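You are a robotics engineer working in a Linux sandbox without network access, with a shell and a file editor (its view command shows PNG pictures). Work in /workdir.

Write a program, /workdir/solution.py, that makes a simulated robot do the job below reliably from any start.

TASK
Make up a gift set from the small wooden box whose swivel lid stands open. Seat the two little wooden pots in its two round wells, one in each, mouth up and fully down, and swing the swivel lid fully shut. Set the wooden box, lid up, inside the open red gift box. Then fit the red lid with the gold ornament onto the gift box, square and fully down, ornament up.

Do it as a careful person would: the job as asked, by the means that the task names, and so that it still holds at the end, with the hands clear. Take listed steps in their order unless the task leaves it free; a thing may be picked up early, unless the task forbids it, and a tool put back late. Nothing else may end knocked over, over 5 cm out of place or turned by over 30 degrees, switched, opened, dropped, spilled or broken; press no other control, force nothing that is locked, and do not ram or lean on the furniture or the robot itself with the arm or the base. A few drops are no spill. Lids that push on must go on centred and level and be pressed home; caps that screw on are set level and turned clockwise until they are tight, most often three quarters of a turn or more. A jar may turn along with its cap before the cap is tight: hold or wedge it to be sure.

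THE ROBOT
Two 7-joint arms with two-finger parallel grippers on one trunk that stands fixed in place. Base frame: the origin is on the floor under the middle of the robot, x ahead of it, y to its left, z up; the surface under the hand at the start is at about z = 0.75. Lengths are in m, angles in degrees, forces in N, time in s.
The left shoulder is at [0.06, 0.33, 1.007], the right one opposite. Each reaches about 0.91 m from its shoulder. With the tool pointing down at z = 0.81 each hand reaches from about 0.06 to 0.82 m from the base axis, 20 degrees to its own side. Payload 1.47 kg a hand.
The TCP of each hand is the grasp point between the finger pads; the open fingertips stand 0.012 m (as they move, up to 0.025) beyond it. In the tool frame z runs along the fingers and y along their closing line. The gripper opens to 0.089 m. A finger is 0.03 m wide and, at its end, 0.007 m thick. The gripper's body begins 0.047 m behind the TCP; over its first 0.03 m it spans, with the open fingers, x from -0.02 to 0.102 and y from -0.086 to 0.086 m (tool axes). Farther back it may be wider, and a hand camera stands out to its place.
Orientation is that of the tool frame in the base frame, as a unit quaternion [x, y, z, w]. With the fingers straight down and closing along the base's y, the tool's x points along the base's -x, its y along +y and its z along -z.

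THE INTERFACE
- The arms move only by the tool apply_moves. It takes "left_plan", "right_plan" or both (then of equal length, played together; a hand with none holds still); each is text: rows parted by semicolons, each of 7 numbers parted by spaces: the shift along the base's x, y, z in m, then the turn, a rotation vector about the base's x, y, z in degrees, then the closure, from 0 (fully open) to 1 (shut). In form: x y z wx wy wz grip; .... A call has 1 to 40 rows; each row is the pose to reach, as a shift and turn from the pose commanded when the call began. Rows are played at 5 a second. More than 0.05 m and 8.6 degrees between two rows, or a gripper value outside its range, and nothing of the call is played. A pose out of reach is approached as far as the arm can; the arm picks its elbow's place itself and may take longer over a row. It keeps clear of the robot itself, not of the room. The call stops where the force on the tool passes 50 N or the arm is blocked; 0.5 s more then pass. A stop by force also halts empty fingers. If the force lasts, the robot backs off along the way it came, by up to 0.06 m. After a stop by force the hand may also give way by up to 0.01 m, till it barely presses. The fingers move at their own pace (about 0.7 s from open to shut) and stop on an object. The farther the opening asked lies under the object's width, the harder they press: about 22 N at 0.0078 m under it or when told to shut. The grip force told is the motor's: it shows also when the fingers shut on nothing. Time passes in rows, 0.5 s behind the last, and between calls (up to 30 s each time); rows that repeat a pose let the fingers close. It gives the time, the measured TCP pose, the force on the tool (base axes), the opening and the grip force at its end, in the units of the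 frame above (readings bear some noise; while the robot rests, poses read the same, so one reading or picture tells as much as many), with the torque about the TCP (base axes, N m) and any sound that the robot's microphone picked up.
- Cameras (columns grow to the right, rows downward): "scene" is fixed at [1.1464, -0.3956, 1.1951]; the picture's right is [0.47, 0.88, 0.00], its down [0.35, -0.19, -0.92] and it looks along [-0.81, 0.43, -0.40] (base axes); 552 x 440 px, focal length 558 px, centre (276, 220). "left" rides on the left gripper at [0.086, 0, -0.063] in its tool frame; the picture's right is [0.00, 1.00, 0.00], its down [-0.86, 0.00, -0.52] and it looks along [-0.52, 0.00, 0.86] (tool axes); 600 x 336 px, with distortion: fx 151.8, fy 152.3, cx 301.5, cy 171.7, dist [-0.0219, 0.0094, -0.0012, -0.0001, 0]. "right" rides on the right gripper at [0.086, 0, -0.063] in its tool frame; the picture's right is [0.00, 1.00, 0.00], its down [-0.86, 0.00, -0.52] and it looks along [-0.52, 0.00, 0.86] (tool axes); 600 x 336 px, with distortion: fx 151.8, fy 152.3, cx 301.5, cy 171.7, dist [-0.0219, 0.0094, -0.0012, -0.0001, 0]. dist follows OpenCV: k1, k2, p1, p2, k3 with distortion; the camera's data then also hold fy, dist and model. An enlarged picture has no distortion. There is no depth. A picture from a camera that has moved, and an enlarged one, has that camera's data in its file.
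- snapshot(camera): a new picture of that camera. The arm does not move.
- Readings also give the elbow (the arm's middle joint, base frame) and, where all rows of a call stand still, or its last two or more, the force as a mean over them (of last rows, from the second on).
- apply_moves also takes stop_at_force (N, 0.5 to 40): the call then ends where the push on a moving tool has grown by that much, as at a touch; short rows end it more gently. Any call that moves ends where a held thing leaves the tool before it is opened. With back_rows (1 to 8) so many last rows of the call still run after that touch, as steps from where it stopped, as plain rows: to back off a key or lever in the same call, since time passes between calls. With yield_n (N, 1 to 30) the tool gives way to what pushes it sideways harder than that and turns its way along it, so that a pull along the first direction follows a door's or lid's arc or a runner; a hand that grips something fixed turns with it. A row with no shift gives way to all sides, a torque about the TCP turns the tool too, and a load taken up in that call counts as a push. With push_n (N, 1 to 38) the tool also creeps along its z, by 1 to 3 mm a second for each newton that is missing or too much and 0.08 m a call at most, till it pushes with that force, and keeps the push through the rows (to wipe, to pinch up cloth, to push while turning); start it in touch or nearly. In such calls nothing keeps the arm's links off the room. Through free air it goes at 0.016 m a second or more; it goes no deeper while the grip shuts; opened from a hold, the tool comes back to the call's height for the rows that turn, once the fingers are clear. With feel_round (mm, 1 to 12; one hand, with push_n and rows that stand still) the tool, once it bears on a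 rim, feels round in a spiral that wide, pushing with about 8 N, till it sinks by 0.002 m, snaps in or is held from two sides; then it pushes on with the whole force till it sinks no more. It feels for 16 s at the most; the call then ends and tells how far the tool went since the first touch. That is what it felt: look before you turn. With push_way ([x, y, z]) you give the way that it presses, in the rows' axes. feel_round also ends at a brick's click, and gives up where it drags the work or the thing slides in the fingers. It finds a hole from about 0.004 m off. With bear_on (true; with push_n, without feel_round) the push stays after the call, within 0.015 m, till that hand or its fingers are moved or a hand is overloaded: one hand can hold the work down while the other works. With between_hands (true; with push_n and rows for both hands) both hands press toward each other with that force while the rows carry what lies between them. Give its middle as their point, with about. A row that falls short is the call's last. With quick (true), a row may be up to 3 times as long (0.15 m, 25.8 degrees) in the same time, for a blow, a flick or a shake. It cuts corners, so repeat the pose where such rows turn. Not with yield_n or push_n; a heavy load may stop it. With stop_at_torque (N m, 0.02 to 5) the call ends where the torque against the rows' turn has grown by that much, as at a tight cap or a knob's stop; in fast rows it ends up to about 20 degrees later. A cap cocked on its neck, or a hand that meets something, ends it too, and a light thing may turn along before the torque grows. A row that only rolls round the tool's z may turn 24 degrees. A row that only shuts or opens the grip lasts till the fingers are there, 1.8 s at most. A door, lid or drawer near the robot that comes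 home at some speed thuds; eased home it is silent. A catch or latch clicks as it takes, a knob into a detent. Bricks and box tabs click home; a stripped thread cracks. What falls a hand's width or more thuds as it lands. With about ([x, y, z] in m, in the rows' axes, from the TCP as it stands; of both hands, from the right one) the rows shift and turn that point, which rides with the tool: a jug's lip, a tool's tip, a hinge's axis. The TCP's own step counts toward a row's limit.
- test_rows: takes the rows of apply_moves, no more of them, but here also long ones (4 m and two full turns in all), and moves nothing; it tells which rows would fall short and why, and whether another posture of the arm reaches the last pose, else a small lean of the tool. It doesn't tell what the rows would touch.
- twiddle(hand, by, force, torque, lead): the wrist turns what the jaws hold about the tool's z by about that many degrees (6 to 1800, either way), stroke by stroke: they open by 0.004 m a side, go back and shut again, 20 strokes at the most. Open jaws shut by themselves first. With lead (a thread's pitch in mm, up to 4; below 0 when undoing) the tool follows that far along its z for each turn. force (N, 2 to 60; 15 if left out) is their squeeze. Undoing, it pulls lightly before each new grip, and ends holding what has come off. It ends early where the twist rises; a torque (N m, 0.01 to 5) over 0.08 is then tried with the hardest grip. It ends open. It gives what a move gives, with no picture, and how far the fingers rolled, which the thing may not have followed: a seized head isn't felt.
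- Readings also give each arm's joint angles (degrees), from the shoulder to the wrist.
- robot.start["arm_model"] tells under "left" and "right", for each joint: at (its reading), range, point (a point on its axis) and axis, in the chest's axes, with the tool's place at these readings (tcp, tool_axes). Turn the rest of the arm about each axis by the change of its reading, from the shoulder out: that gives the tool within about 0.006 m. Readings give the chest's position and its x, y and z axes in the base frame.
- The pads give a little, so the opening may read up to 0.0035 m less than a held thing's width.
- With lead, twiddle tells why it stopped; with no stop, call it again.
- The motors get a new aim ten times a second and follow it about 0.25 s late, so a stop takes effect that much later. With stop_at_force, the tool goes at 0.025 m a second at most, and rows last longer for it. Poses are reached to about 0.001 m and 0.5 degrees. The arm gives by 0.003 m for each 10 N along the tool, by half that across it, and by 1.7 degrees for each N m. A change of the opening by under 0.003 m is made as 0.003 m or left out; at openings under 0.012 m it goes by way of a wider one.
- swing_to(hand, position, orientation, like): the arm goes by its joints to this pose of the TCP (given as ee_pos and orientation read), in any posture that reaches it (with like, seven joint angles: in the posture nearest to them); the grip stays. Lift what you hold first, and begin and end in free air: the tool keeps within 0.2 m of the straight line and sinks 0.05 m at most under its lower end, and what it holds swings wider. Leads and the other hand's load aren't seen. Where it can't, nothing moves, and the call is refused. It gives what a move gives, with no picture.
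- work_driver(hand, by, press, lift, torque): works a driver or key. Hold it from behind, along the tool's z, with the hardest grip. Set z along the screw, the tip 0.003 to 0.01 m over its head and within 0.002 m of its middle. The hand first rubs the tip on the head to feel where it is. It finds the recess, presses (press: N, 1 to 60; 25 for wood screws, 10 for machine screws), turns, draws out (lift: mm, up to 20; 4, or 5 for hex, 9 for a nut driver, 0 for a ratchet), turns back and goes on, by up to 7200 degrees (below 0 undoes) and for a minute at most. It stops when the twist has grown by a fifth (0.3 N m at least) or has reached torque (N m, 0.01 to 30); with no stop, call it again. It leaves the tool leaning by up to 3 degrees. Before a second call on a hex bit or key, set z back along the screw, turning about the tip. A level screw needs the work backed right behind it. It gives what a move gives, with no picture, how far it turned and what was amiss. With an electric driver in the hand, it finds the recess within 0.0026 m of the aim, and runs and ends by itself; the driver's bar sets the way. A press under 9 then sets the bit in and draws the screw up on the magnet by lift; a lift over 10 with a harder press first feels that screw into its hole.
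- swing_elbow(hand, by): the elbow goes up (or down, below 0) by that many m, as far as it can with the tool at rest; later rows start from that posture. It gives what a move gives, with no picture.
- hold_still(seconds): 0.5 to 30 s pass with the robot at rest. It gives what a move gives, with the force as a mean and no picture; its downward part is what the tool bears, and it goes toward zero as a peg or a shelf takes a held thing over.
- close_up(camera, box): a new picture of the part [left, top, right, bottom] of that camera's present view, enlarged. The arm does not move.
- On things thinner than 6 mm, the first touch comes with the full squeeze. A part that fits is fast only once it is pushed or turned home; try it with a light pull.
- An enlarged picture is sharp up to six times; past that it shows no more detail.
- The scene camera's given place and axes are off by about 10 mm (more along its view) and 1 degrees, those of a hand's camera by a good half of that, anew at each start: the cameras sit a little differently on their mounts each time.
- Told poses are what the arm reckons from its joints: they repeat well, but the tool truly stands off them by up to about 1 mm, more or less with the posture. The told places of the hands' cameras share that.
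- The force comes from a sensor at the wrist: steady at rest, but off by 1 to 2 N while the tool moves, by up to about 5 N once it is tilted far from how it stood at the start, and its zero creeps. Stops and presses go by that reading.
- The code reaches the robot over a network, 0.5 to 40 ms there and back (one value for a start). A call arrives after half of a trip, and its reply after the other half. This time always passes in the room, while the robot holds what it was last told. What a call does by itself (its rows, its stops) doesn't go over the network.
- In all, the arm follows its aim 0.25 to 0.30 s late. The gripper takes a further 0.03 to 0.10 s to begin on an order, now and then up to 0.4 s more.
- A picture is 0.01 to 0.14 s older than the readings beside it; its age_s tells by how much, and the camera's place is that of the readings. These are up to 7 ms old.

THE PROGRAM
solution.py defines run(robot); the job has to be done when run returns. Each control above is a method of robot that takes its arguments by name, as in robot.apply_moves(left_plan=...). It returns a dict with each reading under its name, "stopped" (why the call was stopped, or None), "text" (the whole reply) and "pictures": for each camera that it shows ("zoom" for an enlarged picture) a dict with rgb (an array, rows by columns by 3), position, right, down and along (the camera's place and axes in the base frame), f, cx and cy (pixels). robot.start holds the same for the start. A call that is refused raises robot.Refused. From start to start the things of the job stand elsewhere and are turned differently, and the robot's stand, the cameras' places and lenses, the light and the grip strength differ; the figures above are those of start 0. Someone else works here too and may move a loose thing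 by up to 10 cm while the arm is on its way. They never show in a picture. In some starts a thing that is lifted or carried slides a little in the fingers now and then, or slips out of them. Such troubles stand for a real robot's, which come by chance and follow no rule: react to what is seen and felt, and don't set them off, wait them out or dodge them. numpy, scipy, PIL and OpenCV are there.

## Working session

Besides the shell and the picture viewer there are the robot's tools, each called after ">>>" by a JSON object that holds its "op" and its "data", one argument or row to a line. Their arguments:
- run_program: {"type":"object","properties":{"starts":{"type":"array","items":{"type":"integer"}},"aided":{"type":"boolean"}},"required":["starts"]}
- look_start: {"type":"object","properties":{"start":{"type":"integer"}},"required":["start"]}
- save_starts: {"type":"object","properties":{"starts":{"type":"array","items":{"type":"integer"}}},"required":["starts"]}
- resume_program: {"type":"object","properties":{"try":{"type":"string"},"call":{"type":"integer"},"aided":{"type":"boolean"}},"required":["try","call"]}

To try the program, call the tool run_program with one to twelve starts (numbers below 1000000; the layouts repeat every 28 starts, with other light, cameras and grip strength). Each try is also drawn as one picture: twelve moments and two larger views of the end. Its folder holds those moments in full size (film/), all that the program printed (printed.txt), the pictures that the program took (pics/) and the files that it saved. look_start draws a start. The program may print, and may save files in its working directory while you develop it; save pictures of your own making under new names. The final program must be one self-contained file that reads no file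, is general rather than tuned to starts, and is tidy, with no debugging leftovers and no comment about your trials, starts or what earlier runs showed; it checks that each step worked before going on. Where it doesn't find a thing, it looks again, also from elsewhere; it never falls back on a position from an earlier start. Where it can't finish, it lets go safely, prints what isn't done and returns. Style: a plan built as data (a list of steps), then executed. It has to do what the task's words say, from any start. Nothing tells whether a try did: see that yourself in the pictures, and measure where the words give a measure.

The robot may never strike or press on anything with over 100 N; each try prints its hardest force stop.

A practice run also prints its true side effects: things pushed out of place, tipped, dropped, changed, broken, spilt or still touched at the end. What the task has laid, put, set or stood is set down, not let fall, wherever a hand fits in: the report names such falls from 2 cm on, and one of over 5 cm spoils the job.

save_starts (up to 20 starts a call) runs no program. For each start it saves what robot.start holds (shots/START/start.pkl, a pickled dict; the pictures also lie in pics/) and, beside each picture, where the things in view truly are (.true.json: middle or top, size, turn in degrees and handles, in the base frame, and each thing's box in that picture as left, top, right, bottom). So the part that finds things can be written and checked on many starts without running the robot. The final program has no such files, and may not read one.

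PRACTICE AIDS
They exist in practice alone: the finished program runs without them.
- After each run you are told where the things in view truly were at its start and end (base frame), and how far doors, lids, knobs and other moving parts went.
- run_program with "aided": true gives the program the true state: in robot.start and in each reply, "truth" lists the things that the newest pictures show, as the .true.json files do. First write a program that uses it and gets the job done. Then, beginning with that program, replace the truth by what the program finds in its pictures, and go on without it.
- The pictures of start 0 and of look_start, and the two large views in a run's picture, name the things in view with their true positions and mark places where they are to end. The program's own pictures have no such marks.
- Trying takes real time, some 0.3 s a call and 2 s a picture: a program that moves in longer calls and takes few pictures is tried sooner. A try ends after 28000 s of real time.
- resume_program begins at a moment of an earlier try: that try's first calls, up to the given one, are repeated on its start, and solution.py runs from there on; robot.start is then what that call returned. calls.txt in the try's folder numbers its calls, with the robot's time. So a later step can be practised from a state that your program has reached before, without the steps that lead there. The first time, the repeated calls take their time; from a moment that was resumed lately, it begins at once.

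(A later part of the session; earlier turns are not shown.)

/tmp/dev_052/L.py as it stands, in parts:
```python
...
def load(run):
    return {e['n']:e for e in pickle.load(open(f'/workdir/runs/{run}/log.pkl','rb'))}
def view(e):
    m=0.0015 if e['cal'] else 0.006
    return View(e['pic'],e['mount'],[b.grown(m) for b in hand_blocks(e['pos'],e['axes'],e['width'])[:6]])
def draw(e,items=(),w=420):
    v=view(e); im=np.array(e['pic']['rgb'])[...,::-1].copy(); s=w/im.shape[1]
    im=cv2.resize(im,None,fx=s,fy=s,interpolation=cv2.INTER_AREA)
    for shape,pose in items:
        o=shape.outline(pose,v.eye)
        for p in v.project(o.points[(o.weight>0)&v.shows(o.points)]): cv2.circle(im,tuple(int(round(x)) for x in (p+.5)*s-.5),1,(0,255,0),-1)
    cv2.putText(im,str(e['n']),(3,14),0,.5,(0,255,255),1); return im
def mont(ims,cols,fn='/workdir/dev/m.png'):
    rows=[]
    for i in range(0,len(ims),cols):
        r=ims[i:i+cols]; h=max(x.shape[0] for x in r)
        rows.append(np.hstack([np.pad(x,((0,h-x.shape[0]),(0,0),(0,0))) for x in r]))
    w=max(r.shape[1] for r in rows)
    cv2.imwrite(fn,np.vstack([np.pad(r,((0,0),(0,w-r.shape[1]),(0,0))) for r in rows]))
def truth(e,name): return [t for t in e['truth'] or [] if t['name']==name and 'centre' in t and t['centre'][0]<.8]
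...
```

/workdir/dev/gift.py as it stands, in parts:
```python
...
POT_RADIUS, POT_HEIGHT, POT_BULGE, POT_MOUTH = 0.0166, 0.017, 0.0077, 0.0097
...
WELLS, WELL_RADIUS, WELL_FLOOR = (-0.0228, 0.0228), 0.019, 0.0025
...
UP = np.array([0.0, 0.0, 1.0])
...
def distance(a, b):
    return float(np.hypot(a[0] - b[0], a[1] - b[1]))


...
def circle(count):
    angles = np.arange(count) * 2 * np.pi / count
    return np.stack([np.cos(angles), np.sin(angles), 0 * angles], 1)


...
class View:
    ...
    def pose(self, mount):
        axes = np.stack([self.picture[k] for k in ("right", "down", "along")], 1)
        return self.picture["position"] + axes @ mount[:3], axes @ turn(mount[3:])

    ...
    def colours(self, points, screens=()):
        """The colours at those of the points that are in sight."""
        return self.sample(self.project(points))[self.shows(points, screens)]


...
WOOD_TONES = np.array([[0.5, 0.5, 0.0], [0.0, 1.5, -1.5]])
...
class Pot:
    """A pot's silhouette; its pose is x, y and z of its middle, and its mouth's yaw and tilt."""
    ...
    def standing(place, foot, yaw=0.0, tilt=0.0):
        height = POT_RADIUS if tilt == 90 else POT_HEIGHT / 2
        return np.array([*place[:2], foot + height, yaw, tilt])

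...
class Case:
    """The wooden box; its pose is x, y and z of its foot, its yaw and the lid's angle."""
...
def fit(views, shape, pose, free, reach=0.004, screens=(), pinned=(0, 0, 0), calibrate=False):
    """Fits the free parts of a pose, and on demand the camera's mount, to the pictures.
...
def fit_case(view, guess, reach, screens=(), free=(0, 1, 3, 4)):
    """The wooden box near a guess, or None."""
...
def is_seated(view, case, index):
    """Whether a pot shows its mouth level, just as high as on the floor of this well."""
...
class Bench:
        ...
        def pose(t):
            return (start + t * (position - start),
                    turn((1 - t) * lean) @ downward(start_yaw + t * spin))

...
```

```bash
cd /workdir; grep -n -E "gauge|press_into_well|T wooden pot" runs/053_start115/trace.txt | cut -c1-220 | head -90
```

```text
4:      T wooden pot (0.557, -0.217, 0.758) 87.0 0 None rel 
5:      T wooden pot (0.447, 0.125, 0.758) 27.0 0 None rel 
59:50 108.8 survey_wooden_things>inspect_case>press_into_well>move [0.6587, -0.2005, 0.8456] yaw -21.2 w 0.0 j3/7 26.0 -135.5
60:51 114.2 survey_wooden_things>inspect_case>press_into_well>feel [0.6582, -0.2006, 0.7982] yaw -21.2 w 0.0 j3/7 24.6 -134.2
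61:52 115.8 survey_wooden_things>inspect_case>press_into_well>feel [0.6587, -0.2002, 0.7875] yaw -21.2 w 0.0 j3/7 24.2 -133.9
62:53 117.0 survey_wooden_things>inspect_case>press_into_well>rise>move [0.6588, -0.2005, 0.8451] yaw -21.2 w 0.0 j3/7 26.2 -135.3
63:54 118.6 survey_wooden_things>inspect_case>press_into_well>set_opening [0.6586, -0.2001, 0.8453] yaw -21.2 w 0.0619 j3/7 26.2 -135.3
64:55 close_up survey_wooden_things>inspect_case>press_into_well>close_up
67:57 121.4 survey_wooden_things>inspect_case>press_into_well>move [0.6882, -0.2349, 0.8444] yaw -52.3 w 0.0 j3/7 19.6 -111.0
68:58 126.8 survey_wooden_things>inspect_case>press_into_well>feel [0.6872, -0.2345, 0.7976] yaw -52.3 w 0.0 j3/7 18.7 -110.1
69:59 128.4 survey_wooden_things>inspect_case>press_into_well>feel [0.6875, -0.2343, 0.7879] yaw -52.3 w 0.0 j3/7 18.5 -109.9
70:60 129.6 survey_wooden_things>inspect_case>press_into_well>rise>move [0.6872, -0.2348, 0.8453] yaw -52.3 w 0.0 j3/7 19.8 -110.8
71:61 130.9 survey_wooden_things>inspect_case>press_into_well>set_opening [0.6874, -0.2347, 0.8454] yaw -52.3 w 0.0619 j3/7 19.8 -110.9
72:62 close_up survey_wooden_things>inspect_case>press_into_well>close_up
111:      T wooden pot (0.55, -0.218, 0.758) 99.0 0 None rel 
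121:101 202.0 seat_pot>pick_pot>gauge>feel [0.4467, 0.1255, 0.7732] yaw 169.9 w 0.0473 j3/7 -6.9 15.4 stopped in row 5 (left hand): the force on the tool changed by as much as was asked; the c
122:102 202.8 seat_pot>pick_pot>gauge>move [0.447, 0.1265, 0.7787] yaw 170.0 w 0.0468 j3/7 -7.1 15.4
127:      T wooden pot (0.499, -0.114, 0.806) 10.0 3 None rel [-0.9  0.1 20.2]
137:      T wooden pot (0.512, -0.066, 0.805) 33.0 3 None rel [-0.2 -0.4 19.6]
142:      T wooden pot (0.512, -0.066, 0.79) 33.0 3 None rel [-0.1 -0.6 19.3]
150:116 217.1 seat_pot>press_into_well>rise>move [0.5117, -0.066, 0.8163] yaw 168.3 w 0.0392 j3/7 -1.6 28.6
151:117 218.3 seat_pot>press_into_well>move [0.5118, -0.0661, 0.8166] yaw 168.3 w 0.0 j3/7 -1.6 28.6
152:118 221.9 seat_pot>press_into_well>feel [0.5127, -0.0669, 0.7938] yaw 168.3 w 0.0 j3/7 -1.4 28.6 stopped in row 15 (left hand): the force on the tool changed by as much as was asked; the 
153:119 223.1 seat_pot>press_into_well>rise>move [0.5115, -0.066, 0.845] yaw 168.3 w 0.0 j3/7 -1.4 28.8
154:120 224.7 seat_pot>press_into_well>set_opening [0.5119, -0.0664, 0.845] yaw 168.3 w 0.0619 j3/7 -1.4 28.8
155:121 close_up seat_pot>press_into_well>close_up
156:      T wooden pot (0.512, -0.065, 0.761) 21.0 0 None rel 
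176:      T wooden pot (0.509, -0.074, 0.761) 52.0 0 None rel 
190:146 266.6 seat_pot>pick_pot>gauge>feel [0.5483, -0.2174, 0.7733] yaw 159.9 w 0.0473 j3/7 38.2 53.1 stopped in row 5 (right hand): the force on the tool changed by as much as was asked; the 
191:147 267.4 seat_pot>pick_pot>gauge>move [0.5488, -0.2167, 0.7783] yaw 159.9 w 0.0473 j3/7 38.7 52.7
196:      T wooden pot (0.554, -0.076, 0.806) 118.0 3 None rel [ 1.4  0.3 19. ]
203:      T wooden pot (0.555, -0.077, 0.791) 118.0 3 None rel [ 1.3 -0.1 18.3]
211:157 278.4 seat_pot>press_into_well>rise>move [0.5521, -0.077, 0.8168] yaw 178.1 w 0.0389 j3/7 42.9 48.7
212:158 279.6 seat_pot>press_into_well>move [0.5522, -0.0769, 0.817] yaw 178.1 w 0.0 j3/7 42.9 48.7
213:159 283.2 seat_pot>press_into_well>feel [0.5528, -0.0758, 0.7933] yaw 178.1 w 0.0 j3/7 40.8 49.9 stopped in row 15 (right hand): the force on the tool changed by as much as was asked; the
214:160 284.4 seat_pot>press_into_well>rise>move [0.5529, -0.077, 0.8455] yaw 178.1 w 0.0 j3/7 43.9 46.7
215:161 285.7 seat_pot>press_into_well>set_opening [0.5522, -0.076, 0.8448] yaw 178.1 w 0.0624 j3/7 43.9 46.8
216:162 close_up seat_pot>press_into_well>close_up
217:      T wooden pot (0.509, -0.074, 0.761) 51.0 0 None rel 
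218:      T wooden pot (0.557, -0.078, 0.761) 105.0 0 None rel 
241:182 336.0 survey_wooden_things>inspect_case>press_into_well>move [0.5098, -0.0777, 0.8451] yaw -151.4 w 0.0 j3/7 12.6 4.2
242:183 341.4 survey_wooden_things>inspect_case>press_into_well>feel [0.5106, -0.0774, 0.798] yaw -151.4 w 0.0 j3/7 11.7 5.4
243:184 343.0 survey_wooden_things>inspect_case>press_into_well>feel [0.511, -0.0775, 0.7933] yaw -151.4 w 0.0 j3/7 11.6 5.6 stopped in row 5 (right hand): the force on the tool changed by as much as was asked; the 
244:185 344.2 survey_wooden_things>inspect_case>press_into_well>rise>move [0.5103, -0.078, 0.8449] yaw -151.4 w 0.0 j3/7 12.6 4.2
245:186 345.6 survey_wooden_things>inspect_case>press_into_well>set_opening [0.5104, -0.078, 0.845] yaw -151.4 w 0.0619 j3/7 12.6 4.2
246:187 close_up survey_wooden_things>inspect_case>press_into_well>close_up
249:189 348.6 survey_wooden_things>inspect_case>press_into_well>move [0.5528, -0.0774, 0.8459] yaw 178.4 w 0.0 j3/7 7.2 31.1
250:190 354.0 survey_wooden_things>inspect_case>press_into_well>feel [0.5532, -0.0774, 0.7977] yaw 178.5 w 0.0 j3/7 6.7 31.6
251:191 355.6 survey_wooden_things>inspect_case>press_into_well>feel [0.5535, -0.0773, 0.7933] yaw 178.5 w 0.0 j3/7 6.6 31.7 stopped in row 5 (right hand): the force on the tool changed by as much as was asked; the 
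252:192 356.8 survey_wooden_things>inspect_case>press_into_well>rise>move [0.5534, -0.0778, 0.8457] yaw 178.5 w 0.0 j3/7 7.1 31.0
253:193 358.4 survey_wooden_things>inspect_case>press_into_well>set_opening [0.5534, -0.0778, 0.8452] yaw 178.5 w 0.0619 j3/7 7.1 31.0
254:194 close_up survey_wooden_things>inspect_case>press_into_well>close_up
282:220 435.6 survey_wooden_things>inspect_case>press_into_well>move [0.51, -0.077, 0.8453] yaw -161.2 w 0.0 j3/7 11.0 13.7
283:221 440.9 survey_wooden_things>inspect_case>press_into_well>feel [0.5099, -0.077, 0.7982] yaw -161.2 w 0.0 j3/7 10.2 14.8
284:222 442.6 survey_wooden_things>inspect_case>press_into_well>feel [0.5103, -0.0766, 0.7931] yaw -161.2 w 0.0 j3/7 10.1 14.9 stopped in row 5 (right hand): the force on the tool changed by as much as was asked; the 
285:223 443.8 survey_wooden_things>inspect_case>press_into_well>rise>move [0.5099, -0.0765, 0.845] yaw -161.2 w 0.0 j3/7 11.0 13.8
286:224 445.4 survey_wooden_things>inspect_case>press_into_well>set_opening [0.5097, -0.0769, 0.8457] yaw -161.2 w 0.0619 j3/7 11.1 13.7
287:225 close_up survey_wooden_things>inspect_case>press_into_well>close_up
290:227 448.2 survey_wooden_things>inspect_case>press_into_well>move [0.5532, -0.0779, 0.8452] yaw 178.2 w 0.0 j3/7 7.0 31.3
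291:228 453.6 survey_wooden_things>inspect_case>press_into_well>feel [0.553, -0.078, 0.798] yaw 178.2 w 0.0 j3/7 6.5 31.8
292:229 455.2 survey_wooden_things>inspect_case>press_into_well>feel [0.5534, -0.0776, 0.7933] yaw 178.2 w 0.0 j3/7 6.4 31.9 stopped in row 5 (right hand): the force on the tool changed by as much as was asked; the 
293:230 456.4 survey_wooden_things>inspect_case>press_into_well>rise>move [0.5521, -0.078, 0.8449] yaw 178.2 w 0.0 j3/7 7.0 31.3
294:231 458.0 survey_wooden_things>inspect_case>press_into_well>set_opening [0.5523, -0.0779, 0.845] yaw 178.2 w 0.0619 j3/7 7.0 31.3
295:232 close_up survey_wooden_things>inspect_case>press_into_well>close_up
296:      T wooden pot (0.558, -0.077, 0.761) 105.0 0 None rel 
325:258 521.7 survey_wooden_things>inspect_case>press_into_well>move [0.5105, -0.0772, 0.8459] yaw -151.5 w 0.0 j3/7 12.1 4.4
326:259 527.1 survey_wooden_things>inspect_case>press_into_well>feel [0.5105, -0.0773, 0.7983] yaw -151.5 w 0.0 j3/7 11.3 5.6
327:260 528.8 survey_wooden_things>inspect_case>press_into_well>feel [0.5111, -0.0771, 0.7931] yaw -151.5 w 0.0 j3/7 11.2 5.7 stopped in row 5 (right hand): the force on the tool changed by as much as was asked; the 
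328:261 530.0 survey_wooden_things>inspect_case>press_into_well>rise>move [0.5109, -0.0771, 0.8456] yaw -151.5 w 0.0 j3/7 12.2 4.4
329:262 531.6 survey_wooden_things>inspect_case>press_into_well>set_opening [0.5103, -0.0777, 0.8456] yaw -151.5 w 0.0624 j3/7 12.2 4.3
330:263 close_up survey_wooden_things>inspect_case>press_into_well>close_up
333:265 536.0 survey_wooden_things>inspect_case>press_into_well>move [0.5532, -0.0778, 0.8448] yaw 178.5 w 0.0 j3/7 6.7 30.9
334:266 541.4 survey_wooden_things>inspect_case>press_into_well>feel [0.553, -0.0778, 0.7978] yaw 178.5 w 0.0 j3/7 6.3 31.4
335:267 543.1 survey_wooden_things>inspect_case>press_into_well>feel [0.5532, -0.0774, 0.7931] yaw 178.5 w 0.0 j3/7 6.2 31.5 stopped in row 5 (right hand): the force on the tool changed by as much as was asked; the 
336:268 544.3 survey_wooden_things>inspect_case>press_into_well>rise>move [0.5528, -0.0774, 0.8454] yaw 178.5 w 0.0 j3/7 6.7 31.0
337:269 545.6 survey_wooden_things>inspect_case>press_into_well>set_opening [0.5529, -0.0774, 0.8454] yaw 178.5 w 0.0619 j3/7 6.7 31.0
338:270 close_up survey_wooden_things>inspect_case>press_into_well>close_up
339:      T wooden pot (0.51, -0.074, 0.761) 51.0 0 None rel 
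361:290 598.9 survey_wooden_things>inspect_case>press_into_well>move [0.5099, -0.0768, 0.8459] yaw -151.5 w 0.0 j3/7 12.0 4.2
362:291 604.3 survey_wooden_things>inspect_case>press_into_well>feel [0.5103, -0.0769, 0.7969] yaw -151.6 w 0.0 j3/7 11.2 5.4
363:292 605.9 survey_wooden_things>inspect_case>press_into_well>feel [0.5111, -0.0764, 0.7932] yaw -151.6 w 0.0 j3/7 11.1 5.5 stopped in row 5 (right hand): the force on the tool changed by as much as was asked; the 
364:293 607.1 survey_wooden_things>inspect_case>press_into_well>rise>move [0.5103, -0.0764, 0.8454] yaw -151.6 w 0.0 j3/7 12.1 4.3
365:294 608.5 survey_wooden_things>inspect_case>press_into_well>set_opening [0.5108, -0.0764, 0.8457] yaw -151.6 w 0.0619 j3/7 12.1 4.2
366:295 close_up survey_wooden_things>inspect_case>press_into_well>close_up
369:297 611.4 survey_wooden_things>inspect_case>press_into_well>move [0.5534, -0.0777, 0.8449] yaw 178.9 w 0.0 j3/7 6.4 31.0
370:298 616.8 survey_wooden_things>inspect_case>press_into_well>feel [0.5533, -0.078, 0.7977] yaw 178.9 w 0.0 j3/7 6.0 31.6
371:299 618.4 survey_wooden_things>inspect_case>press_into_well>feel [0.5538, -0.0775, 0.7932] yaw 178.9 w 0.0 j3/7 5.9 31.6 stopped in row 5 (right hand): the force on the tool changed by as much as was asked; the 
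372:300 619.6 survey_wooden_things>inspect_case>press_into_well>rise>move [0.5537, -0.0775, 0.8454] yaw 178.3 w 0.0 j3/7 6.4 31.3
373:301 621.2 survey_wooden_things>inspect_case>press_into_well>set_opening [0.5539, -0.0773, 0.8454] yaw 178.3 w 0.0619 j3/7 6.4 31.3
374:302 close_up survey_wooden_things>inspect_case>press_into_well>close_up
```

```bash
cd /workdir; cat dev/L.py; cat dev/p2_vision.py
```

```text
import sys,pickle; sys.path.insert(0,'/workdir/dev')
from gift import *
import gift
def load(run):
    return {e['n']:e for e in pickle.load(open(f'/workdir/runs/{run}/log.pkl','rb'))}
def view(e):
    m=0.0015 if e['cal'] else 0.006
    return View(e['pic'],e['mount'],[b.grown(m) for b in hand_blocks(e['pos'],e['axes'],e['width'])[:6]])
def draw(e,items=(),w=420):
    v=view(e); im=np.array(e['pic']['rgb'])[...,::-1].copy(); s=w/im.shape[1]
    im=cv2.resize(im,None,fx=s,fy=s,interpolation=cv2.INTER_AREA)
    for shape,pose in items:
        o=shape.outline(pose,v.eye)
        for p in v.project(o.points[(o.weight>0)&v.shows(o.points)]): cv2.circle(im,tuple(int(round(x)) for x in (p+.5)*s-.5),1,(0,255,0),-1)
    cv2.putText(im,str(e['n']),(3,14),0,.5,(0,255,255),1); return im
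def mont(ims,cols,fn='/workdir/dev/m.png'):
    rows=[]
    for i in range(0,len(ims),cols):
        r=ims[i:i+cols]; h=max(x.shape[0] for x in r)
        rows.append(np.hstack([np.pad(x,((0,h-x.shape[0]),(0,0),(0,0))) for x in r]))
    w=max(r.shape[1] for r in rows)
    cv2.imwrite(fn,np.vstack([np.pad(r,((0,0),(0,w-r.shape[1]),(0,0))) for r in rows]))
def truth(e,name): return [t for t in e['truth'] or [] if t['name']==name and 'centre' in t and t['centre'][0]<.8]
np.set_printoptions(suppress=True,linewidth=170,precision=4)
def show(e,shape,p,w=600,screens=()):
    v=view(e); im=draw(e,[(shape,p)],w); s=w/e['pic']['rgb'].shape[1]
    for q in match_edges(v,shape,p,.0012,screens).pixels: cv2.circle(im,tuple(int(x) for x in (q+.5)*s),1,(255,255,0),-1)
    return im
# ------------------------------------------------------------------ pictures
class View:
    """A picture from a hand camera, with the correction of that camera's mount."""

    def __init__(self, picture, mount, screens=()):
        self.picture, self.mount, self.screens = picture, mount, list(screens)
        self.rgb = cv2.GaussianBlur(np.asarray(picture["rgb"], np.float32), (0, 0), 0.8)
        self.eye, self.axes = self.pose(mount)

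    def pose(self, mount):
        axes = np.stack([self.picture[k] for k in ("right", "down", "along")], 1)
        return self.picture["position"] + axes @ mount[:3], axes @ turn(mount[3:])

    def project(self, points, mount=None):
        eye, axes = (self.eye, self.axes) if mount is None else self.pose(mount)
        lens, seen = self.picture, (points - eye) @ axes
        depth = np.maximum(seen[..., 2], 1e-3)
        x, y = seen[..., 0] / depth, seen[..., 1] / depth
        if "dist" in lens:
            k1, k2, p1, p2, k3 = lens["dist"]
            r = np.minimum(x * x + y * y, 9.0)
            gain = 1 + r * (k1 + r * (k2 + r * k3))
            x, y = (x * gain + 2 * p1 * x * y + p2 * (r + 2 * x * x),
                    y * gain + p1 * (r + 2 * y * y) + 2 * p2 * x * y)
        return np.stack([lens["cx"] + lens["f"] * x,
                         lens["cy"] + lens.get("fy", lens["f"]) * y], -1) - 0.5

    def scale(self, points):
        """Pixels to a metre at these points."""
        return self.picture["f"] / np.maximum((points - self.eye) @ self.axes[:, 2], 0.02)

    def shows(self, points, screens=()):
        pixels = self.project(points)
        shown = np.all((pixels > 2) & (pixels < np.array(self.rgb.shape[1::-1]) - 3), -1)
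        for block in [*self.screens, *screens]:
            shown &= ~block.hides(self.eye, points)
        return shown

    def sample(self, pixels):
        where = np.clip(pixels, -1, 2000).astype(np.float32).reshape(len(pixels), -1, 2)
        colours = cv2.remap(self.rgb, where, None, cv2.INTER_LINEAR,
                            borderMode=cv2.BORDER_REPLICATE)
        return colours.reshape(*pixels.shape[:-1], 3)

    def colours(self, points, screens=()):
        """The colours at those of the points that are in sight."""
        return self.sample(self.project(points))[self.shows(points, screens)]


def is_red(rgb):
    return (rgb[..., 0] > 2.2 * rgb[..., 1] + 12) & (rgb[..., 2] > 0.7 * rgb[..., 1] - 4)


def is_blue(rgb):
    return rgb[..., 2] > 1.7 * rgb[..., 0] + 25


# Colour mixes in which a thing is brighter than what lies round it.
WOOD_TONES = np.array([[0.5, 0.5, 0.0], [0.0, 1.5, -1.5]])
RED_TONES = np.array([[1.0, -1.0, 0.0]])


# -------------------------------------------------------------------- shapes
# Points on a thing's edges, each edge's direction, the way from its bright side
# to its dark one, and how much it counts (0 where it cannot be seen).
Outline = namedtuple("Outline", "points along outward weight")
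FAINT = 0.03


def joined(*outlines):
    return Outline(*(np.concatenate(part) for part in zip(*outlines)))


def screened(outline, block, eye):
    return outline._replace(weight=outline.weight * ~block.hides(eye, outline.points))


def _cube_edges():
    rows = []
    for axis, count in ((0, 36), (1, 24), (2, 4)):
        along, one, other = np.roll(np.eye(3), -axis, 0)
        for a, b, t in product((1, -1), (1, -1), np.linspace(-1, 1, count + 2)[1:-1]):
            rows.append((a * one + b * other + t * along, along, a * one, b * other))
    return np.array(rows).transpose(1, 0, 2)


CUBE_EDGES = _cube_edges()
ON_TOP = CUBE_EDGES[0, :, 2] == 1


def block_outline(block, eye, screen=None):
    """The silhouette of a cuboid; its lower edges lie in shade and are faint."""
    spots, along, one, other = CUBE_EDGES
    sight = block.local(eye) - spots * block.half
    shown = ((sight * one).sum(1) > 0) != ((sight * other).sum(1) > 0)
    points = block.world(spots * block.half)
    if screen is not None:
        shown &= ~screen.hides(eye, eye + 2 * (points - eye))
    return Outline(points, along @ block.axes.T, (one + other) @ block.axes.T,
                   shown * np.where(ON_TOP, 1.0, FAINT))


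def top_outline(block):
    spots, along, one, other = CUBE_EDGES[:, ON_TOP]
    return Outline(block.world(spots * block.half), along @ block.axes.T,
                   ((one + other) * (1, 1, 0)) @ block.axes.T, np.ones(len(spots)))


def hole_outline(centre, radius, count, axes=np.eye(3)):
    ring = circle(count) @ axes.T
    return Outline(centre + radius * ring, np.cross(axes[:, 2], ring), -ring, np.ones(count))


def top_edges(size):
    """Points and outward normals round the top of a cuboid of that size."""
    spots, _, one, other = CUBE_EDGES
    return (spots * size / 2)[ON_TOP, :2], (one + other)[ON_TOP, :2]


class Pot:
    """A pot's silhouette; its pose is x, y and z of its middle, and its mouth's yaw and tilt."""
    tones, slack, steps = WOOD_TONES, 0.0006, np.array([1e-3] * 3 + [4.0] * 2)

    @staticmethod
    def standing(place, foot, yaw=0.0, tilt=0.0):
        height = POT_RADIUS if tilt == 90 else POT_HEIGHT / 2
        return np.array([*place[:2], foot + height, yaw, tilt])

    @staticmethod
    def foot(pose):
        return pose[2] - Pot.standing(pose, 0.0, *pose[3:])[2]

    @staticmethod
    def flipped(pose):
        return np.array([*pose[:3], pose[3] + 180, 180 - pose[4]])

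    @staticmethod
    def axes(pose):
        return about_z(pose[3]) @ turn([0, pose[4], 0])

    @staticmethod
    def blocks(pose):
        half = np.array([0.94 * POT_RADIUS, 0.42 * POT_RADIUS, POT_HEIGHT / 2])
        return [Block(pose[:3], Pot.axes(pose) @ about_z(yaw), half) for yaw in (0, 45, 90, 135)]

    @staticmethod
    def outline(pose, eye):
        sight, axes = unit(pose[:3] - eye), Pot.axes(pose)
        across = unit(np.cross(sight, [1.0, 0.0, 0.01]))
        ring = circle(48) @ np.stack([across, np.cross(sight, across), sight])
        normal = unit(ring - sight * 0.9 * POT_RADIUS / np.linalg.norm(pose[:3] - eye)) @ axes
        bulge = np.array([POT_BULGE, POT_BULGE, POT_HEIGHT / 2])
        points = (POT_RADIUS - POT_BULGE) * unit(normal * (1, 1, 0)) + bulge * unit(normal * bulge)
        return Outline(pose[:3] + points @ axes.T, np.cross(sight, ring), ring, np.ones(48))


class Mouth(Pot):
    """The mouth of a pot."""

    @staticmethod
    def outline(pose, eye):
        axes = Pot.axes(pose)
        edge = hole_outline(pose[:3] + axes[:, 2] * (POT_HEIGHT / 2 - 0.0005), POT_MOUTH, 32, axes)
        return edge._replace(weight=edge.weight * (unit(eye - pose[:3]) @ axes[:, 2] > 0.25))


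class WholePot(Pot):
    """A pot with its mouth, against any background."""
    tones = np.vstack([WOOD_TONES, -WOOD_TONES])

    @staticmethod
    def outline(pose, eye):
        return joined(Pot.outline(pose, eye), Mouth.outline(pose, eye))


class Case:
    """The wooden box; its pose is x, y and z of its foot, its yaw and the lid's angle."""
    tones, slack, steps = WOOD_TONES, 0.0006, np.array([1e-3] * 3 + [1.0] * 2)

    @staticmethod
    def pin(pose):
        return pose[:2] + about_z(pose[3])[:2, :2] @ PIN

    @staticmethod
    def under_lid(place, foot, yaw, angle):
        """The pose in which the lid, open by that angle, has this place and yaw."""
        arms = (about_z(yaw) - about_z(yaw - angle))[:2, :2] @ PIN
        return np.array([*(place[:2] + arms), foot, yaw - angle, angle])

    @staticmethod
    def well(pose, index):
        return np.array([*(pose[:2] + WELLS[index] * heading(pose[3])), pose[2] + CASE[2]])

    @staticmethod
    def wells(pose):
        return [hole_outline(Case.well(pose, index), WELL_RADIUS, 40) for index in (0, 1)]

    @staticmethod
    def blocks(pose):
        lid_axes = about_z(pose[3] + pose[4])
        lid_centre = [*(Case.pin(pose) - lid_axes[:2, :2] @ PIN), pose[2] + CASE[2] + SWIVEL[2] / 2]
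        return [Block(pose[:3] + UP * CASE[2] / 2, about_z(pose[3]), CASE / 2),
                Block(np.array(lid_centre), lid_axes, SWIVEL / 2)]

    @staticmethod
    def outline(pose, eye):
        body, lid = Case.blocks(pose)
        wells = screened(joined(*Case.wells(pose)), lid.grown(0.001), eye)
        return joined(block_outline(body, eye, lid.grown(-0.0002)),
                      block_outline(lid, eye, body.grown(-0.0002)), wells)


class BoxedCase(Case):
    """The wooden box in the gift box: only its top stands out, bluer than the lining."""
    tones, slack = np.array([[0.0, 0.0, 1.0]]), 0.001

    @staticmethod
    def outline(pose, eye):
        body, lid = Case.blocks(pose)
        below = joined(top_outline(body), *Case.wells(pose))
        return joined(top_outline(lid), screened(below, lid.grown(0.003), eye))


class Gift:
    """The gift box; its pose is x, y and z of its top, its yaw and its tilts about x and y."""
    size, tones, slack, steps = GIFT, RED_TONES, 0.0012, np.array([1e-3] * 3 + [0.5] * 3)

    @classmethod
    def blocks(cls, pose):
        axes = turn([pose[4], pose[5], 0]) @ about_z(pose[3])
        return [Block(pose[:3] - axes[:, 2] * cls.size[2] / 2, axes, cls.size / 2)]

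    @classmethod
    def outline(cls, pose, eye):
        """The silhouette less its foot in the shade, and the near rim's inner edge."""
        edge = block_outline(cls.blocks(pose)[0], eye)
        near = (ON_TOP & (edge.weight == 0))[:, None]
        inward = -edge.outward * (1, 1, 0)
        return Outline(edge.points + near * GIFT_WALL * inward + np.outer(~ON_TOP, UP * 0.003),
                       edge.along, np.where(near, inward, edge.outward),
                       np.maximum(edge.weight, FAINT * ON_TOP))


class Cover(Gift):
    """The red lid, by the edges of its top."""
    size, slack = COVER, 0.0006

    @classmethod
    def outline(cls, pose, eye):
        return top_outline(cls.blocks(pose)[0])


class LeaningCase(Cover):
    """The shut wooden box where it has slipped onto the gift box's rim, by its lid's edges."""
    size, slack = CASE + UP * SWIVEL[2], 0.001
    # Sloping away from the light, the lid may be darker than what lies round it.
    tones = np.vstack([WOOD_TONES, BoxedCase.tones, -WOOD_TONES[:1], -BoxedCase.tones])

    @classmethod
    def outline(cls, pose, eye):
        edge, normal = super().outline(pose, eye), cls.blocks(pose)[0].axes[:, 2]
        return edge._replace(weight=edge.weight * (unit(eye - pose[:3]) @ normal > 0.25))


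NAMES = {Pot: "pot", Case: "wooden box", Gift: "gift box", Cover: "red lid"}


# ------------------------------------------------------------------- fitting
# share: of the edge points in sight, those that the picture bears out; count: their number.
# Of the faint ones, no more than half are expected and counted.
Fit = namedtuple("Fit", "pose share count mount")
Match = namedtuple("Match", "index pixels normals weight faint sought")


def match_edges(view, shape, pose, reach, screens):
    """Seeks each edge point of the shape across its edge, up to reach away."""
    edge = shape.outline(pose, view.eye)
    index = np.flatnonzero((edge.weight > 0) & view.shows(edge.points, screens))
    if not len(index):
        return Match(index, np.zeros((0, 2)), np.zeros((0, 2)), np.zeros(0), index, np.zeros(2))
    faint = (edge.weight[index] < 1).astype(int)
    points = edge.points[index]
    pixels = view.project(points)
    along = unit(view.project(points + 1e-4 * edge.along[index]) - pixels)
    normals = along[:, ::-1] * (1, -1)
    outward = view.project(points + 1e-4 * edge.outward[index]) - pixels
    normals *= np.sign((normals * outward).sum(1, keepdims=True))
    span = np.maximum(reach * view.scale(points), 2.5)[:, None]
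    offsets = np.arange(-np.ceil(span.max()) - 2, np.ceil(span.max()) + 3)
    line = pixels[:, None] + offsets[:, None] * normals[:, None]
    tone = sum(view.sample(line + k * along[:, None]) for k in (-1.5, 0, 1.5)) / 3 @ shape.tones.T
    fall, offsets = (tone[:, :-2] - tone[:, 2:]).max(2) / 2, offsets[2:-2]
    before, here, after = fall[:, :-2], fall[:, 1:-1], fall[:, 2:]
    peak = (here >= before) & (here > after) & (here > 2.0) & (np.abs(offsets) <= span)
    merit = peak * np.sqrt(np.abs(here)) * np.exp(-0.7 * (offsets / span) ** 2)
    best = np.arange(len(index)), merit.argmax(1)
    bend = np.minimum(before[best] - 2 * here[best] + after[best], -1e-6)
    shift = offsets[best[1]] + 0.5 * (before[best] - after[best]) / bend
    found = peak[best]
    return Match(index[found], (pixels + shift[:, None] * normals)[found], normals[found],
                 (edge.weight[index] * np.minimum(here[best] / 10, 1))[found],
                 faint[found], np.bincount(faint, minlength=2))


def fit(views, shape, pose, free, reach=0.004, screens=(), pinned=(0, 0, 0), calibrate=False):
    """Fits the free parts of a pose, and on demand the camera's mount, to the pictures.

    The thing is not shifted along the pinned direction.
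    """
    size = len(pose)
    state = np.concatenate([pose, views[0].mount])
    free = [*free, *(range(size, size + 6) if calibrate else ())]
    steps = np.diag([*shape.steps, *[1e-3] * 3, *[0.2] * 3])[free]
    steps[:, :3] -= np.outer(steps[:, :3] @ pinned, pinned)

    def misses(state):
        return np.concatenate([
            ((view.project(shape.outline(state[:size], view.eye).points[m.index], state[size:])
              - m.pixels) * m.normals).sum(1) for view, m in zip(views, matches)])

    for span in np.geomspace(reach, 0.0012, 3 + int(reach / 0.003)):
        for view in views:
            view.eye, view.axes = view.pose(state[size:])
        matches = [match_edges(view, shape, state[:size], span, screens) for view in views]
        weight = np.concatenate([m.weight for m in matches])
        if len(weight) < 8:
            return Fit(np.array(pose), 0.0, 0, views[0].mount)
        scale = np.mean([view.scale(state[:3]) for view in views])
        miss = misses(state)
        slope = np.stack([(misses(state + 0.1 * step) - miss) / 0.1 for step in steps], 1)
        change = np.zeros(len(free))
        for spread in np.geomspace(0.6, 0.2, 6) * max(span * scale, 3.0):
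            trust = weight / (1 + ((miss + slope @ change) / spread) ** 2) ** 2
            change = -np.linalg.solve((slope.T * trust) @ slope + 0.01 * np.eye(len(free)),
                                      (slope.T * trust) @ miss)
        state = state + change @ steps
    scales = np.concatenate([view.scale(shape.outline(state[:size], view.eye).points[m.index])
                             for view, m in zip(views, matches)])
    close = np.abs(misses(state)) < np.maximum(0.9, shape.slack * np.maximum(scales, scale))
    borne_out = np.bincount(np.concatenate([m.faint for m in matches])[close], minlength=2)
    expected = sum(m.sought for m in matches) * (1, 0.5)
    count = np.minimum(borne_out, expected).sum()
    return Fit(state[:size], count / expected.sum(), count, state[size:])
```

```bash
cd /workdir; cat > /tmp/a.py <<'E'
import sys; sys.path.insert(0,'/workdir/dev')
from L import *
L=load('053_start115'); ims=[]
for n,e in L.items():
    if e['st'][-2:]!=['press_into_well','close_up'] or n<100: continue
    v=view(e); f=fit_case(v,e['case'],0.007,(),(0,1,3))
    case=f.pose; print(n,e['hand'],'case',case,'%.2f'%f.share,f.count,[ (t['centre'],t['yaw']) for t in truth(e,'filled wooden box')], e['mount'])
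    its=[(Case,case)]
    for index in (0,1):
        well=Case.well(case,index)
        for nudge in [np.zeros(3), *0.002 * circle(4)]:
            found = fit([v], Mouth, Pot.standing(well + nudge, case[2] + WELL_FLOOR), [0, 1], 0.003)
            top = found.pose[:3] + UP * POT_HEIGHT / 2
            inside, rim = (v.colours(top + circle(24) * POT_MOUTH * k).sum(1) for k in (0.75, 1.2))
            if found.share>.7: break
        print('   ',index,is_seated(v,case,index),'%.2f'%found.share,(top-well)[:2]*1e3,'%.2f'%(np.median(inside)/np.median(rim)))
        its.append((Mouth,found.pose))
    if n in (162,194,187,232): ims.append(draw(e,its,600))
mont(ims,2)
E
python3 /tmp/a.py
```

```text
121 left case [  0.5308  -0.0778   0.75   328.0718 117.3268] 0.99 183.5 [([0.531, -0.078, 0.763], -32.0)] [ 0.0049  0.0022  0.0036 -0.0888 -0.2304  0.4136]
    0 True 1.00 [0.7403 1.29  ] 0.50
    1 False 0.00 [ 0. -2.] 1.10
162 right case [  0.5301  -0.0763   0.75    -1.4749 120.9184] 0.97 195.0 [([0.531, -0.077, 0.763], -2.0)] [ 0.001   0.0066  0.0034  0.6688  0.7159 -0.1669]
    0 False 0.47 [ 0.847  -0.3643] 0.77
    1 False 0.41 [ 0.1109 -2.4647] 1.17
187 right case [  0.5304  -0.077    0.75    -1.6697 120.1097] 0.92 192.5 [([0.531, -0.077, 0.763], -2.0)] [ 0.001   0.0066  0.0034  0.6688  0.7159 -0.1669]
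    0 True 0.78 [-0.0527  2.1738] 0.58
    1 True 0.84 [2.7973 0.0916] 0.63
194 right case [  0.5299  -0.0761   0.75    -1.4627 120.1097] 0.92 183.0 [([0.532, -0.077, 0.763], -2.0)] [ 0.001   0.0066  0.0034  0.6688  0.7159 -0.1669]
    0 True 0.72 [0.1857 1.6716] 0.66
    1 False 0.34 [-0.4103 -1.948 ] 1.07
225 right case [  0.5301  -0.0771   0.75    -1.7386 119.9071] 0.95 170.5 [([0.532, -0.077, 0.763], -2.0)] [ 0.001   0.0066  0.0034  0.6688  0.7159 -0.1669]
    0 False 0.50 [ 0.4828 -0.0777] 0.90
    1 False 0.47 [ 1.4288 -2.1259] 1.00
232 right case [  0.5302  -0.0762   0.75    -1.5503 119.9071] 0.99 198.0 [([0.532, -0.077, 0.763], -2.0)] [ 0.001   0.0066  0.0034  0.6688  0.7159 -0.1669]
    0 True 0.94 [-0.0578  2.0348] 0.57
    1 False 0.47 [ 0.0482 -1.517 ] 0.93
263 right case [  0.5305  -0.0771   0.75    -1.6537 120.243 ] 0.91 190.5 [([0.532, -0.077, 0.763], -2.0)] [ 0.001   0.0066  0.0034  0.6688  0.7159 -0.1669]
    0 True 0.72 [-0.1635  2.0845] 0.61
    1 True 0.75 [2.8677 0.1216] 0.66
270 right case [  0.5304  -0.076    0.75    -1.4747 120.243 ] 0.95 190.5 [([0.532, -0.077, 0.763], -2.0)] [ 0.001   0.0066  0.0034  0.6688  0.7159 -0.1669]
    0 False 0.50 [ 0.6057 -0.6112] 0.88
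    1 False 0.44 [-0.3049 -2.1438] 1.04
295 right case [  0.5308  -0.0771   0.75    -1.5816 120.1588] 0.91 190.5 [([0.532, -0.077, 0.763], -2.0)] [ 0.001   0.0066  0.0034  0.6688  0.7159 -0.1669]
    0 False 0.50 [-0.2517  0.0408] 0.90
    1 False 0.41 [ 0.7861 -0.5459] 0.79
302 right case [  0.5306  -0.0759   0.75    -1.5549 120.1588] 0.97 194.0 [([0.532, -0.077, 0.763], -2.0)] [ 0.001   0.0066  0.0034  0.6688  0.7159 -0.1669]
    0 True 0.72 [0.3081 1.8978] 0.64
    1 False 0.72 [4.6523 0.1139] 0.70
335 right case [  0.5307  -0.0771   0.75    -1.6207 120.1361] 0.91 190.5 [([0.532, -0.077, 0.763], -2.0)] [ 0.001   0.0066  0.0034  0.6688  0.7159 -0.1669]
    0 True 0.75 [0.1031 2.1705] 0.59
    1 True 0.81 [2.7162 0.0069] 0.65
342 right case [  0.5306  -0.076    0.75    -1.5045 120.1361] 0.94 187.5 [([0.532, -0.077, 0.763], -2.0)] [ 0.001   0.0066  0.0034  0.6688  0.7159 -0.1669]
    0 True 0.75 [0.2013 1.7974] 0.65
    1 False 0.38 [-0.4428 -1.8597] 1.02
385 right case [  0.5308  -0.0767   0.75    -1.6621 120.0064] 0.98 175.0 [([0.532, -0.077, 0.763], -2.0)] [ 0.001   0.0066  0.0034  0.6688  0.7159 -0.1669]
    0 True 0.84 [0.0948 2.1326] 0.58
    1 True 0.88 [2.9935 0.1085] 0.55
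392 right case [  0.5309  -0.0758   0.75    -1.5052 120.0064] 0.98 196.5 [([0.532, -0.076, 0.763], -2.0)] [ 0.001   0.0066  0.0034  0.6688  0.7159 -0.1669]
    0 True 0.81 [0.0508 1.8205] 0.60
    1 False 0.41 [ 0.5524 -2.1622] 1.02
427 right case [  0.5313  -0.0769   0.75    -1.5352 120.0934] 0.90 185.5 [([0.532, -0.076, 0.763], -2.0)] [ 0.001   0.0066  0.0034  0.6688  0.7159 -0.1669]
    0 True 0.72 [0.0376 2.1647] 0.63
    1 False 0.38 [ 0.8103 -0.3146] 0.83
434 right case [  0.5315  -0.0755   0.75    -1.5209 120.0934] 0.99 198.5 [([0.533, -0.076, 0.763], -2.0)] [ 0.001   0.0066  0.0034  0.6688  0.7159 -0.1669]
    0 True 0.94 [0.1185 2.0358] 0.57
    1 False 0.41 [-0.0426 -1.6675] 0.96
```

View /workdir/dev/m.png

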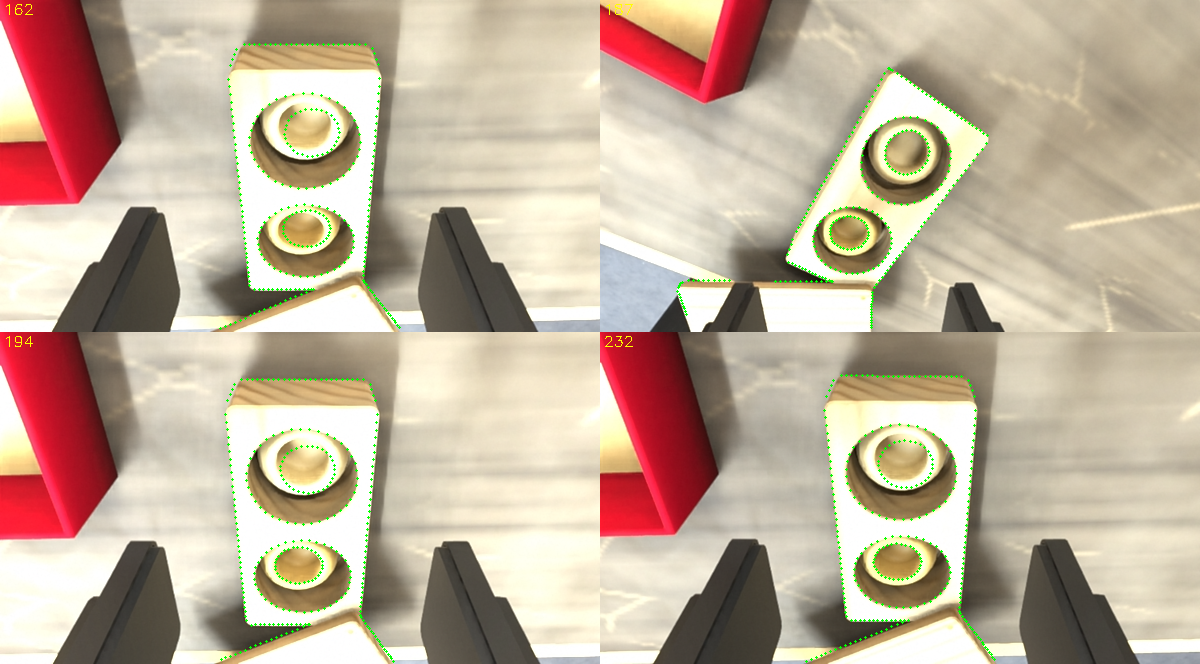

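```bash
cd /workdir; cat > dev/seat_data.py <<'E'
import sys,glob,os; sys.path.insert(0,'/workdir/dev')
from L import *
D=[]
for fn in sorted(glob.glob('/workdir/runs/*/log.pkl')):
    run=fn.split('/')[-2]
    try: L=load(run)
    except Exception as ex: continue
    for n,e in L.items():
        try:
            if 'press_into_well' not in e['st'] or e['st'][-1]!='close_up' or not e['truth']: continue
            tc=truth(e,'filled wooden box')
            if not tc: continue
            v=view(e); f=fit_case(v,e['case'],0.007,(),(0,1,3))
            if not f: continue
            case=f.pose
            index=min((0,1),key=lambda i:distance(Case.well(case,i),e['pos']))
            for i in (0,1):
                ps=[t for t in truth(e,'wooden pot') if distance(t['centre'],Case.well(case,i))<.012]
                lab=(ps[0]['centre'][2],ps[0]['tilt']) if ps else None
                D.append(dict(run=run,n=n,e=e,case=case,index=i,own=i==index,lab=lab))
        except Exception as ex: print(run,n,ex)
pickle.dump(D,open('/tmp/seat.pkl','wb'))
print(len(D),Counter((d['own'],d['lab']) for d in D))
E
time python3 dev/seat_data.py
```

```text
021_start5 0 'st'
021_start5 1 'st'
021_start5 2 'st'
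021_start5 3 'st'
021_start5 4 'st'
021_start5 5 'st'
021_start5 6 'st'
021_start5 7 'st'
021_start5 8 'st'
026_start29 0 'st'
026_start29 1 'st'
044_start94 0 'st'
044_start94 1 'st'
044_start94 2 'st'
044_start94 3 'st'
044_start94 4 'st'
044_start94 5 'st'
044_start94 6 'st'
956 Counter({(True, (0.761, 0)): 286, (False, None): 284, (False, (0.761, 0)): 171, (True, None): 168, (True, (0.761, 180)): 20, (False, (0.761, 180)): 19, (True, (0.765, 39)): 2, (False, (0.765, 39)): 2, (True, (0.768, 66)): 1, (False, (0.768, 66)): 1, (True, (0.765, 42)): 1, (False, (0.765, 42)): 1})
real	0m22.066s
user	0m15.807s
sys	0m3.779s
```

```bash
cd /workdir; cat > dev/seat_eval.py <<'E'
import sys; sys.path.insert(0,'/workdir/dev')
from L import *
D=pickle.load(open('/tmp/seat.pkl','rb'))
def feats(v,case,index,tones,nud,reach):
    class M(Mouth): pass
    M.tones=tones
    well=Case.well(case,index); best=(0,0,9,None)
    for nudge in nud:
        found = fit([v], M, Pot.standing(well + nudge, case[2] + WELL_FLOOR), [0, 1], reach)
        top = found.pose[:3] + UP * POT_HEIGHT / 2
        inside, rim = (v.colours(top + circle(24) * POT_MOUTH * k).sum(1) for k in (0.75, 1.2))
        if min(len(inside),len(rim))>4 and distance(top,well)<.0039:
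            c=(found.share,distance(top,well),np.median(inside)/np.median(rim),found.pose)
            if c[2]<.9 and c[0]>best[0]: best=c
    return best
V={'cur':(WOOD_TONES,[np.zeros(3),*.002*circle(4)],.003),
   'lum':(WOOD_TONES[:1],[np.zeros(3),*.002*circle(4)],.003),
   'rgb':(np.full((1,3),1/3),[np.zeros(3),*.002*circle(4)],.003),
   'rgb8':(np.full((1,3),1/3),[np.zeros(3),*.0024*circle(8)],.0015),
   'cur8':(WOOD_TONES,[np.zeros(3),*.0024*circle(8)],.0015)}
views=[view(d['e']) for d in D]
for k,a in V.items():
    R={}
    for d,v in zip(D,views):
        lab='empty' if d['lab'] is None else 'up' if d['lab'][1]==0 else 'inv' if d['lab'][1]==180 else 'tilt'
        if lab=='empty' and not d['own']: continue
        R.setdefault((lab,d['own']),[]).append((round(feats(v,d['case'],d['index'],*a)[0],2),d['run'][:3]+d['run'][9:]+':%d'%d['n']))
    print(k)
    for key,r in sorted(R.items()):
        r.sort(reverse=key[0]!='up'); print('  ',key,len(r),' '.join('%.2f(%s)'%x for x in r[:7]), 'n<=.7:',sum(x[0]<=.7 for x in r))
E
time python3 dev/seat_eval.py
```

```text
cur
   ('empty', True) 168 0.34(05017:79) 0.31(04041:123) 0.31(02944:295) 0.31(02417:71) 0.28(02944:487) 0.28(02944:359) 0.28(02944:214) n<=.7: 168
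   ('inv', False) 19 0.47(02944:246) 0.47(02944:214) 0.44(02944:519) 0.44(02944:487) 0.44(02944:438) 0.41(02944:295) 0.38(02944:406) n<=.7: 19
   ('inv', True) 20 0.00(02950:82) 0.00(02950:56) 0.00(02950:263) 0.00(02950:237) 0.00(02950:211) 0.00(02950:183) 0.00(02950:134) n<=.7: 20
   ('tilt', False) 4 0.47(02947:146) 0.41(02947:177) 0.31(02947:115) 0.28(04286:118) n<=.7: 4
   ('tilt', True) 4 0.38(04286:99) 0.00(02947:169) 0.00(02947:138) 0.00(02947:107) n<=.7: 4
   ('up', False) 171 0.00(02516:137) 0.00(02516:166) 0.00(02516:195) 0.00(02516:224) 0.00(02516:253) 0.00(02516:282) 0.56(053115:225) n<=.7: 11
   ('up', True) 286 0.00(02516:108) 0.00(02516:129) 0.00(02516:158) 0.00(02516:187) 0.00(02516:216) 0.00(02516:245) 0.00(02516:274) n<=.7: 17
lum
   ('empty', True) 168 0.34(05017:79) 0.31(04041:123) 0.31(02944:295) 0.31(02944:214) 0.31(02417:71) 0.28(02944:487) 0.28(02944:359) n<=.7: 168
   ('inv', False) 19 0.47(02944:246) 0.47(02944:214) 0.44(02944:519) 0.44(02944:487) 0.44(02944:438) 0.41(02944:295) 0.38(02944:406) n<=.7: 19
   ('inv', True) 20 0.00(02950:82) 0.00(02950:56) 0.00(02950:263) 0.00(02950:237) 0.00(02950:211) 0.00(02950:183) 0.00(02950:134) n<=.7: 20
   ('tilt', False) 4 0.47(02947:146) 0.41(02947:177) 0.31(02947:115) 0.28(04286:118) n<=.7: 4
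   ('tilt', True) 4 0.38(04286:99) 0.00(02947:169) 0.00(02947:138) 0.00(02947:107) n<=.7: 4
   ('up', False) 171 0.00(02516:137) 0.00(02516:166) 0.00(02516:195) 0.00(02516:224) 0.00(02516:253) 0.00(02516:282) 0.56(053115:225) n<=.7: 9
   ('up', True) 286 0.00(02516:108) 0.00(02516:129) 0.00(02516:158) 0.00(02516:187) 0.00(02516:216) 0.00(02516:245) 0.00(02516:274) n<=.7: 16
rgb
   ('empty', True) 168 0.31(05017:79) 0.31(02944:295) 0.31(02944:130) 0.28(04285:67) 0.28(02944:246) 0.28(02417:71) 0.25(02944:519) n<=.7: 168
   ('inv', False) 19 0.44(02944:487) 0.44(02944:438) 0.44(02944:214) 0.41(02944:295) 0.41(02944:246) 0.38(02944:327) 0.00(02950:90) n<=.7: 19
   ('inv', True) 20 0.00(02950:82) 0.00(02950:56) 0.00(02950:263) 0.00(02950:237) 0.00(02950:211) 0.00(02950:183) 0.00(02950:134) n<=.7: 20
   ('tilt', False) 4 0.44(02947:146) 0.41(02947:177) 0.31(04286:118) 0.31(02947:115) n<=.7: 4
   ('tilt', True) 4 0.34(04286:99) 0.00(02947:169) 0.00(02947:138) 0.00(02947:107) n<=.7: 4
   ('up', False) 171 0.00(02516:137) 0.00(02516:166) 0.00(02516:195) 0.00(02516:224) 0.00(02516:253) 0.00(02516:282) 0.62(053115:427) n<=.7: 7
   ('up', True) 286 0.00(02516:108) 0.00(02516:129) 0.00(02516:158) 0.00(02516:187) 0.00(02516:216) 0.00(02516:245) 0.00(02516:274) n<=.7: 10
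rgb8
   ('empty', True) 168 0.34(05017:79) 0.31(02944:295) 0.28(02944:50) 0.28(02944:359) 0.28(02944:246) 0.28(02944:130) 0.25(02944:86) n<=.7: 168
   ('inv', False) 19 0.44(02944:438) 0.41(02944:487) 0.41(02944:327) 0.38(02944:295) 0.38(02944:214) 0.34(02944:406) 0.31(02944:519) n<=.7: 19
   ('inv', True) 20 0.00(02950:82) 0.00(02950:56) 0.00(02950:263) 0.00(02950:237) 0.00(02950:211) 0.00(02950:183) 0.00(02950:134) n<=.7: 20
   ('tilt', False) 4 0.44(02947:146) 0.41(04286:118) 0.41(02947:177) 0.31(02947:115) n<=.7: 4
   ('tilt', True) 4 0.41(04286:99) 0.00(02947:169) 0.00(02947:138) 0.00(02947:107) n<=.7: 4
   ('up', False) 171 0.00(02516:137) 0.00(02516:166) 0.00(02516:195) 0.00(02516:224) 0.00(02516:253) 0.28(02516:282) 0.66(053115:427) n<=.7: 7
   ('up', True) 286 0.00(02516:108) 0.00(02516:129) 0.00(02516:158) 0.00(02516:187) 0.00(02516:216) 0.00(02516:245) 0.00(02516:274) n<=.7: 12
cur8
   ('empty', True) 168 0.34(05017:79) 0.31(04041:123) 0.31(02944:295) 0.31(02417:71) 0.25(02944:519) 0.25(02944:50) 0.25(02944:438) n<=.7: 168
   ('inv', False) 19 0.44(02944:438) 0.44(02944:214) 0.41(02944:487) 0.41(02944:295) 0.38(02944:406) 0.38(02944:327) 0.34(02944:519) n<=.7: 19
   ('inv', True) 20 0.00(02950:82) 0.00(02950:56) 0.00(02950:263) 0.00(02950:237) 0.00(02950:211) 0.00(02950:183) 0.00(02950:134) n<=.7: 20
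   ('tilt', False) 4 0.44(02947:146) 0.41(04286:118) 0.41(02947:177) 0.31(02947:115) n<=.7: 4
   ('tilt', True) 4 0.38(04286:99) 0.00(02947:169) 0.00(02947:138) 0.00(02947:107) n<=.7: 4
   ('up', False) 171 0.00(02516:137) 0.00(02516:166) 0.00(02516:195) 0.00(02516:224) 0.00(02516:253) 0.28(02516:282) 0.56(053115:225) n<=.7: 12
   ('up', True) 286 0.00(02516:108) 0.00(02516:129) 0.00(02516:158) 0.00(02516:187) 0.00(02516:216) 0.00(02516:245) 0.00(02516:274) n<=.7: 16
real	1m29.589s
user	1m27.340s
sys	0m1.124s
```

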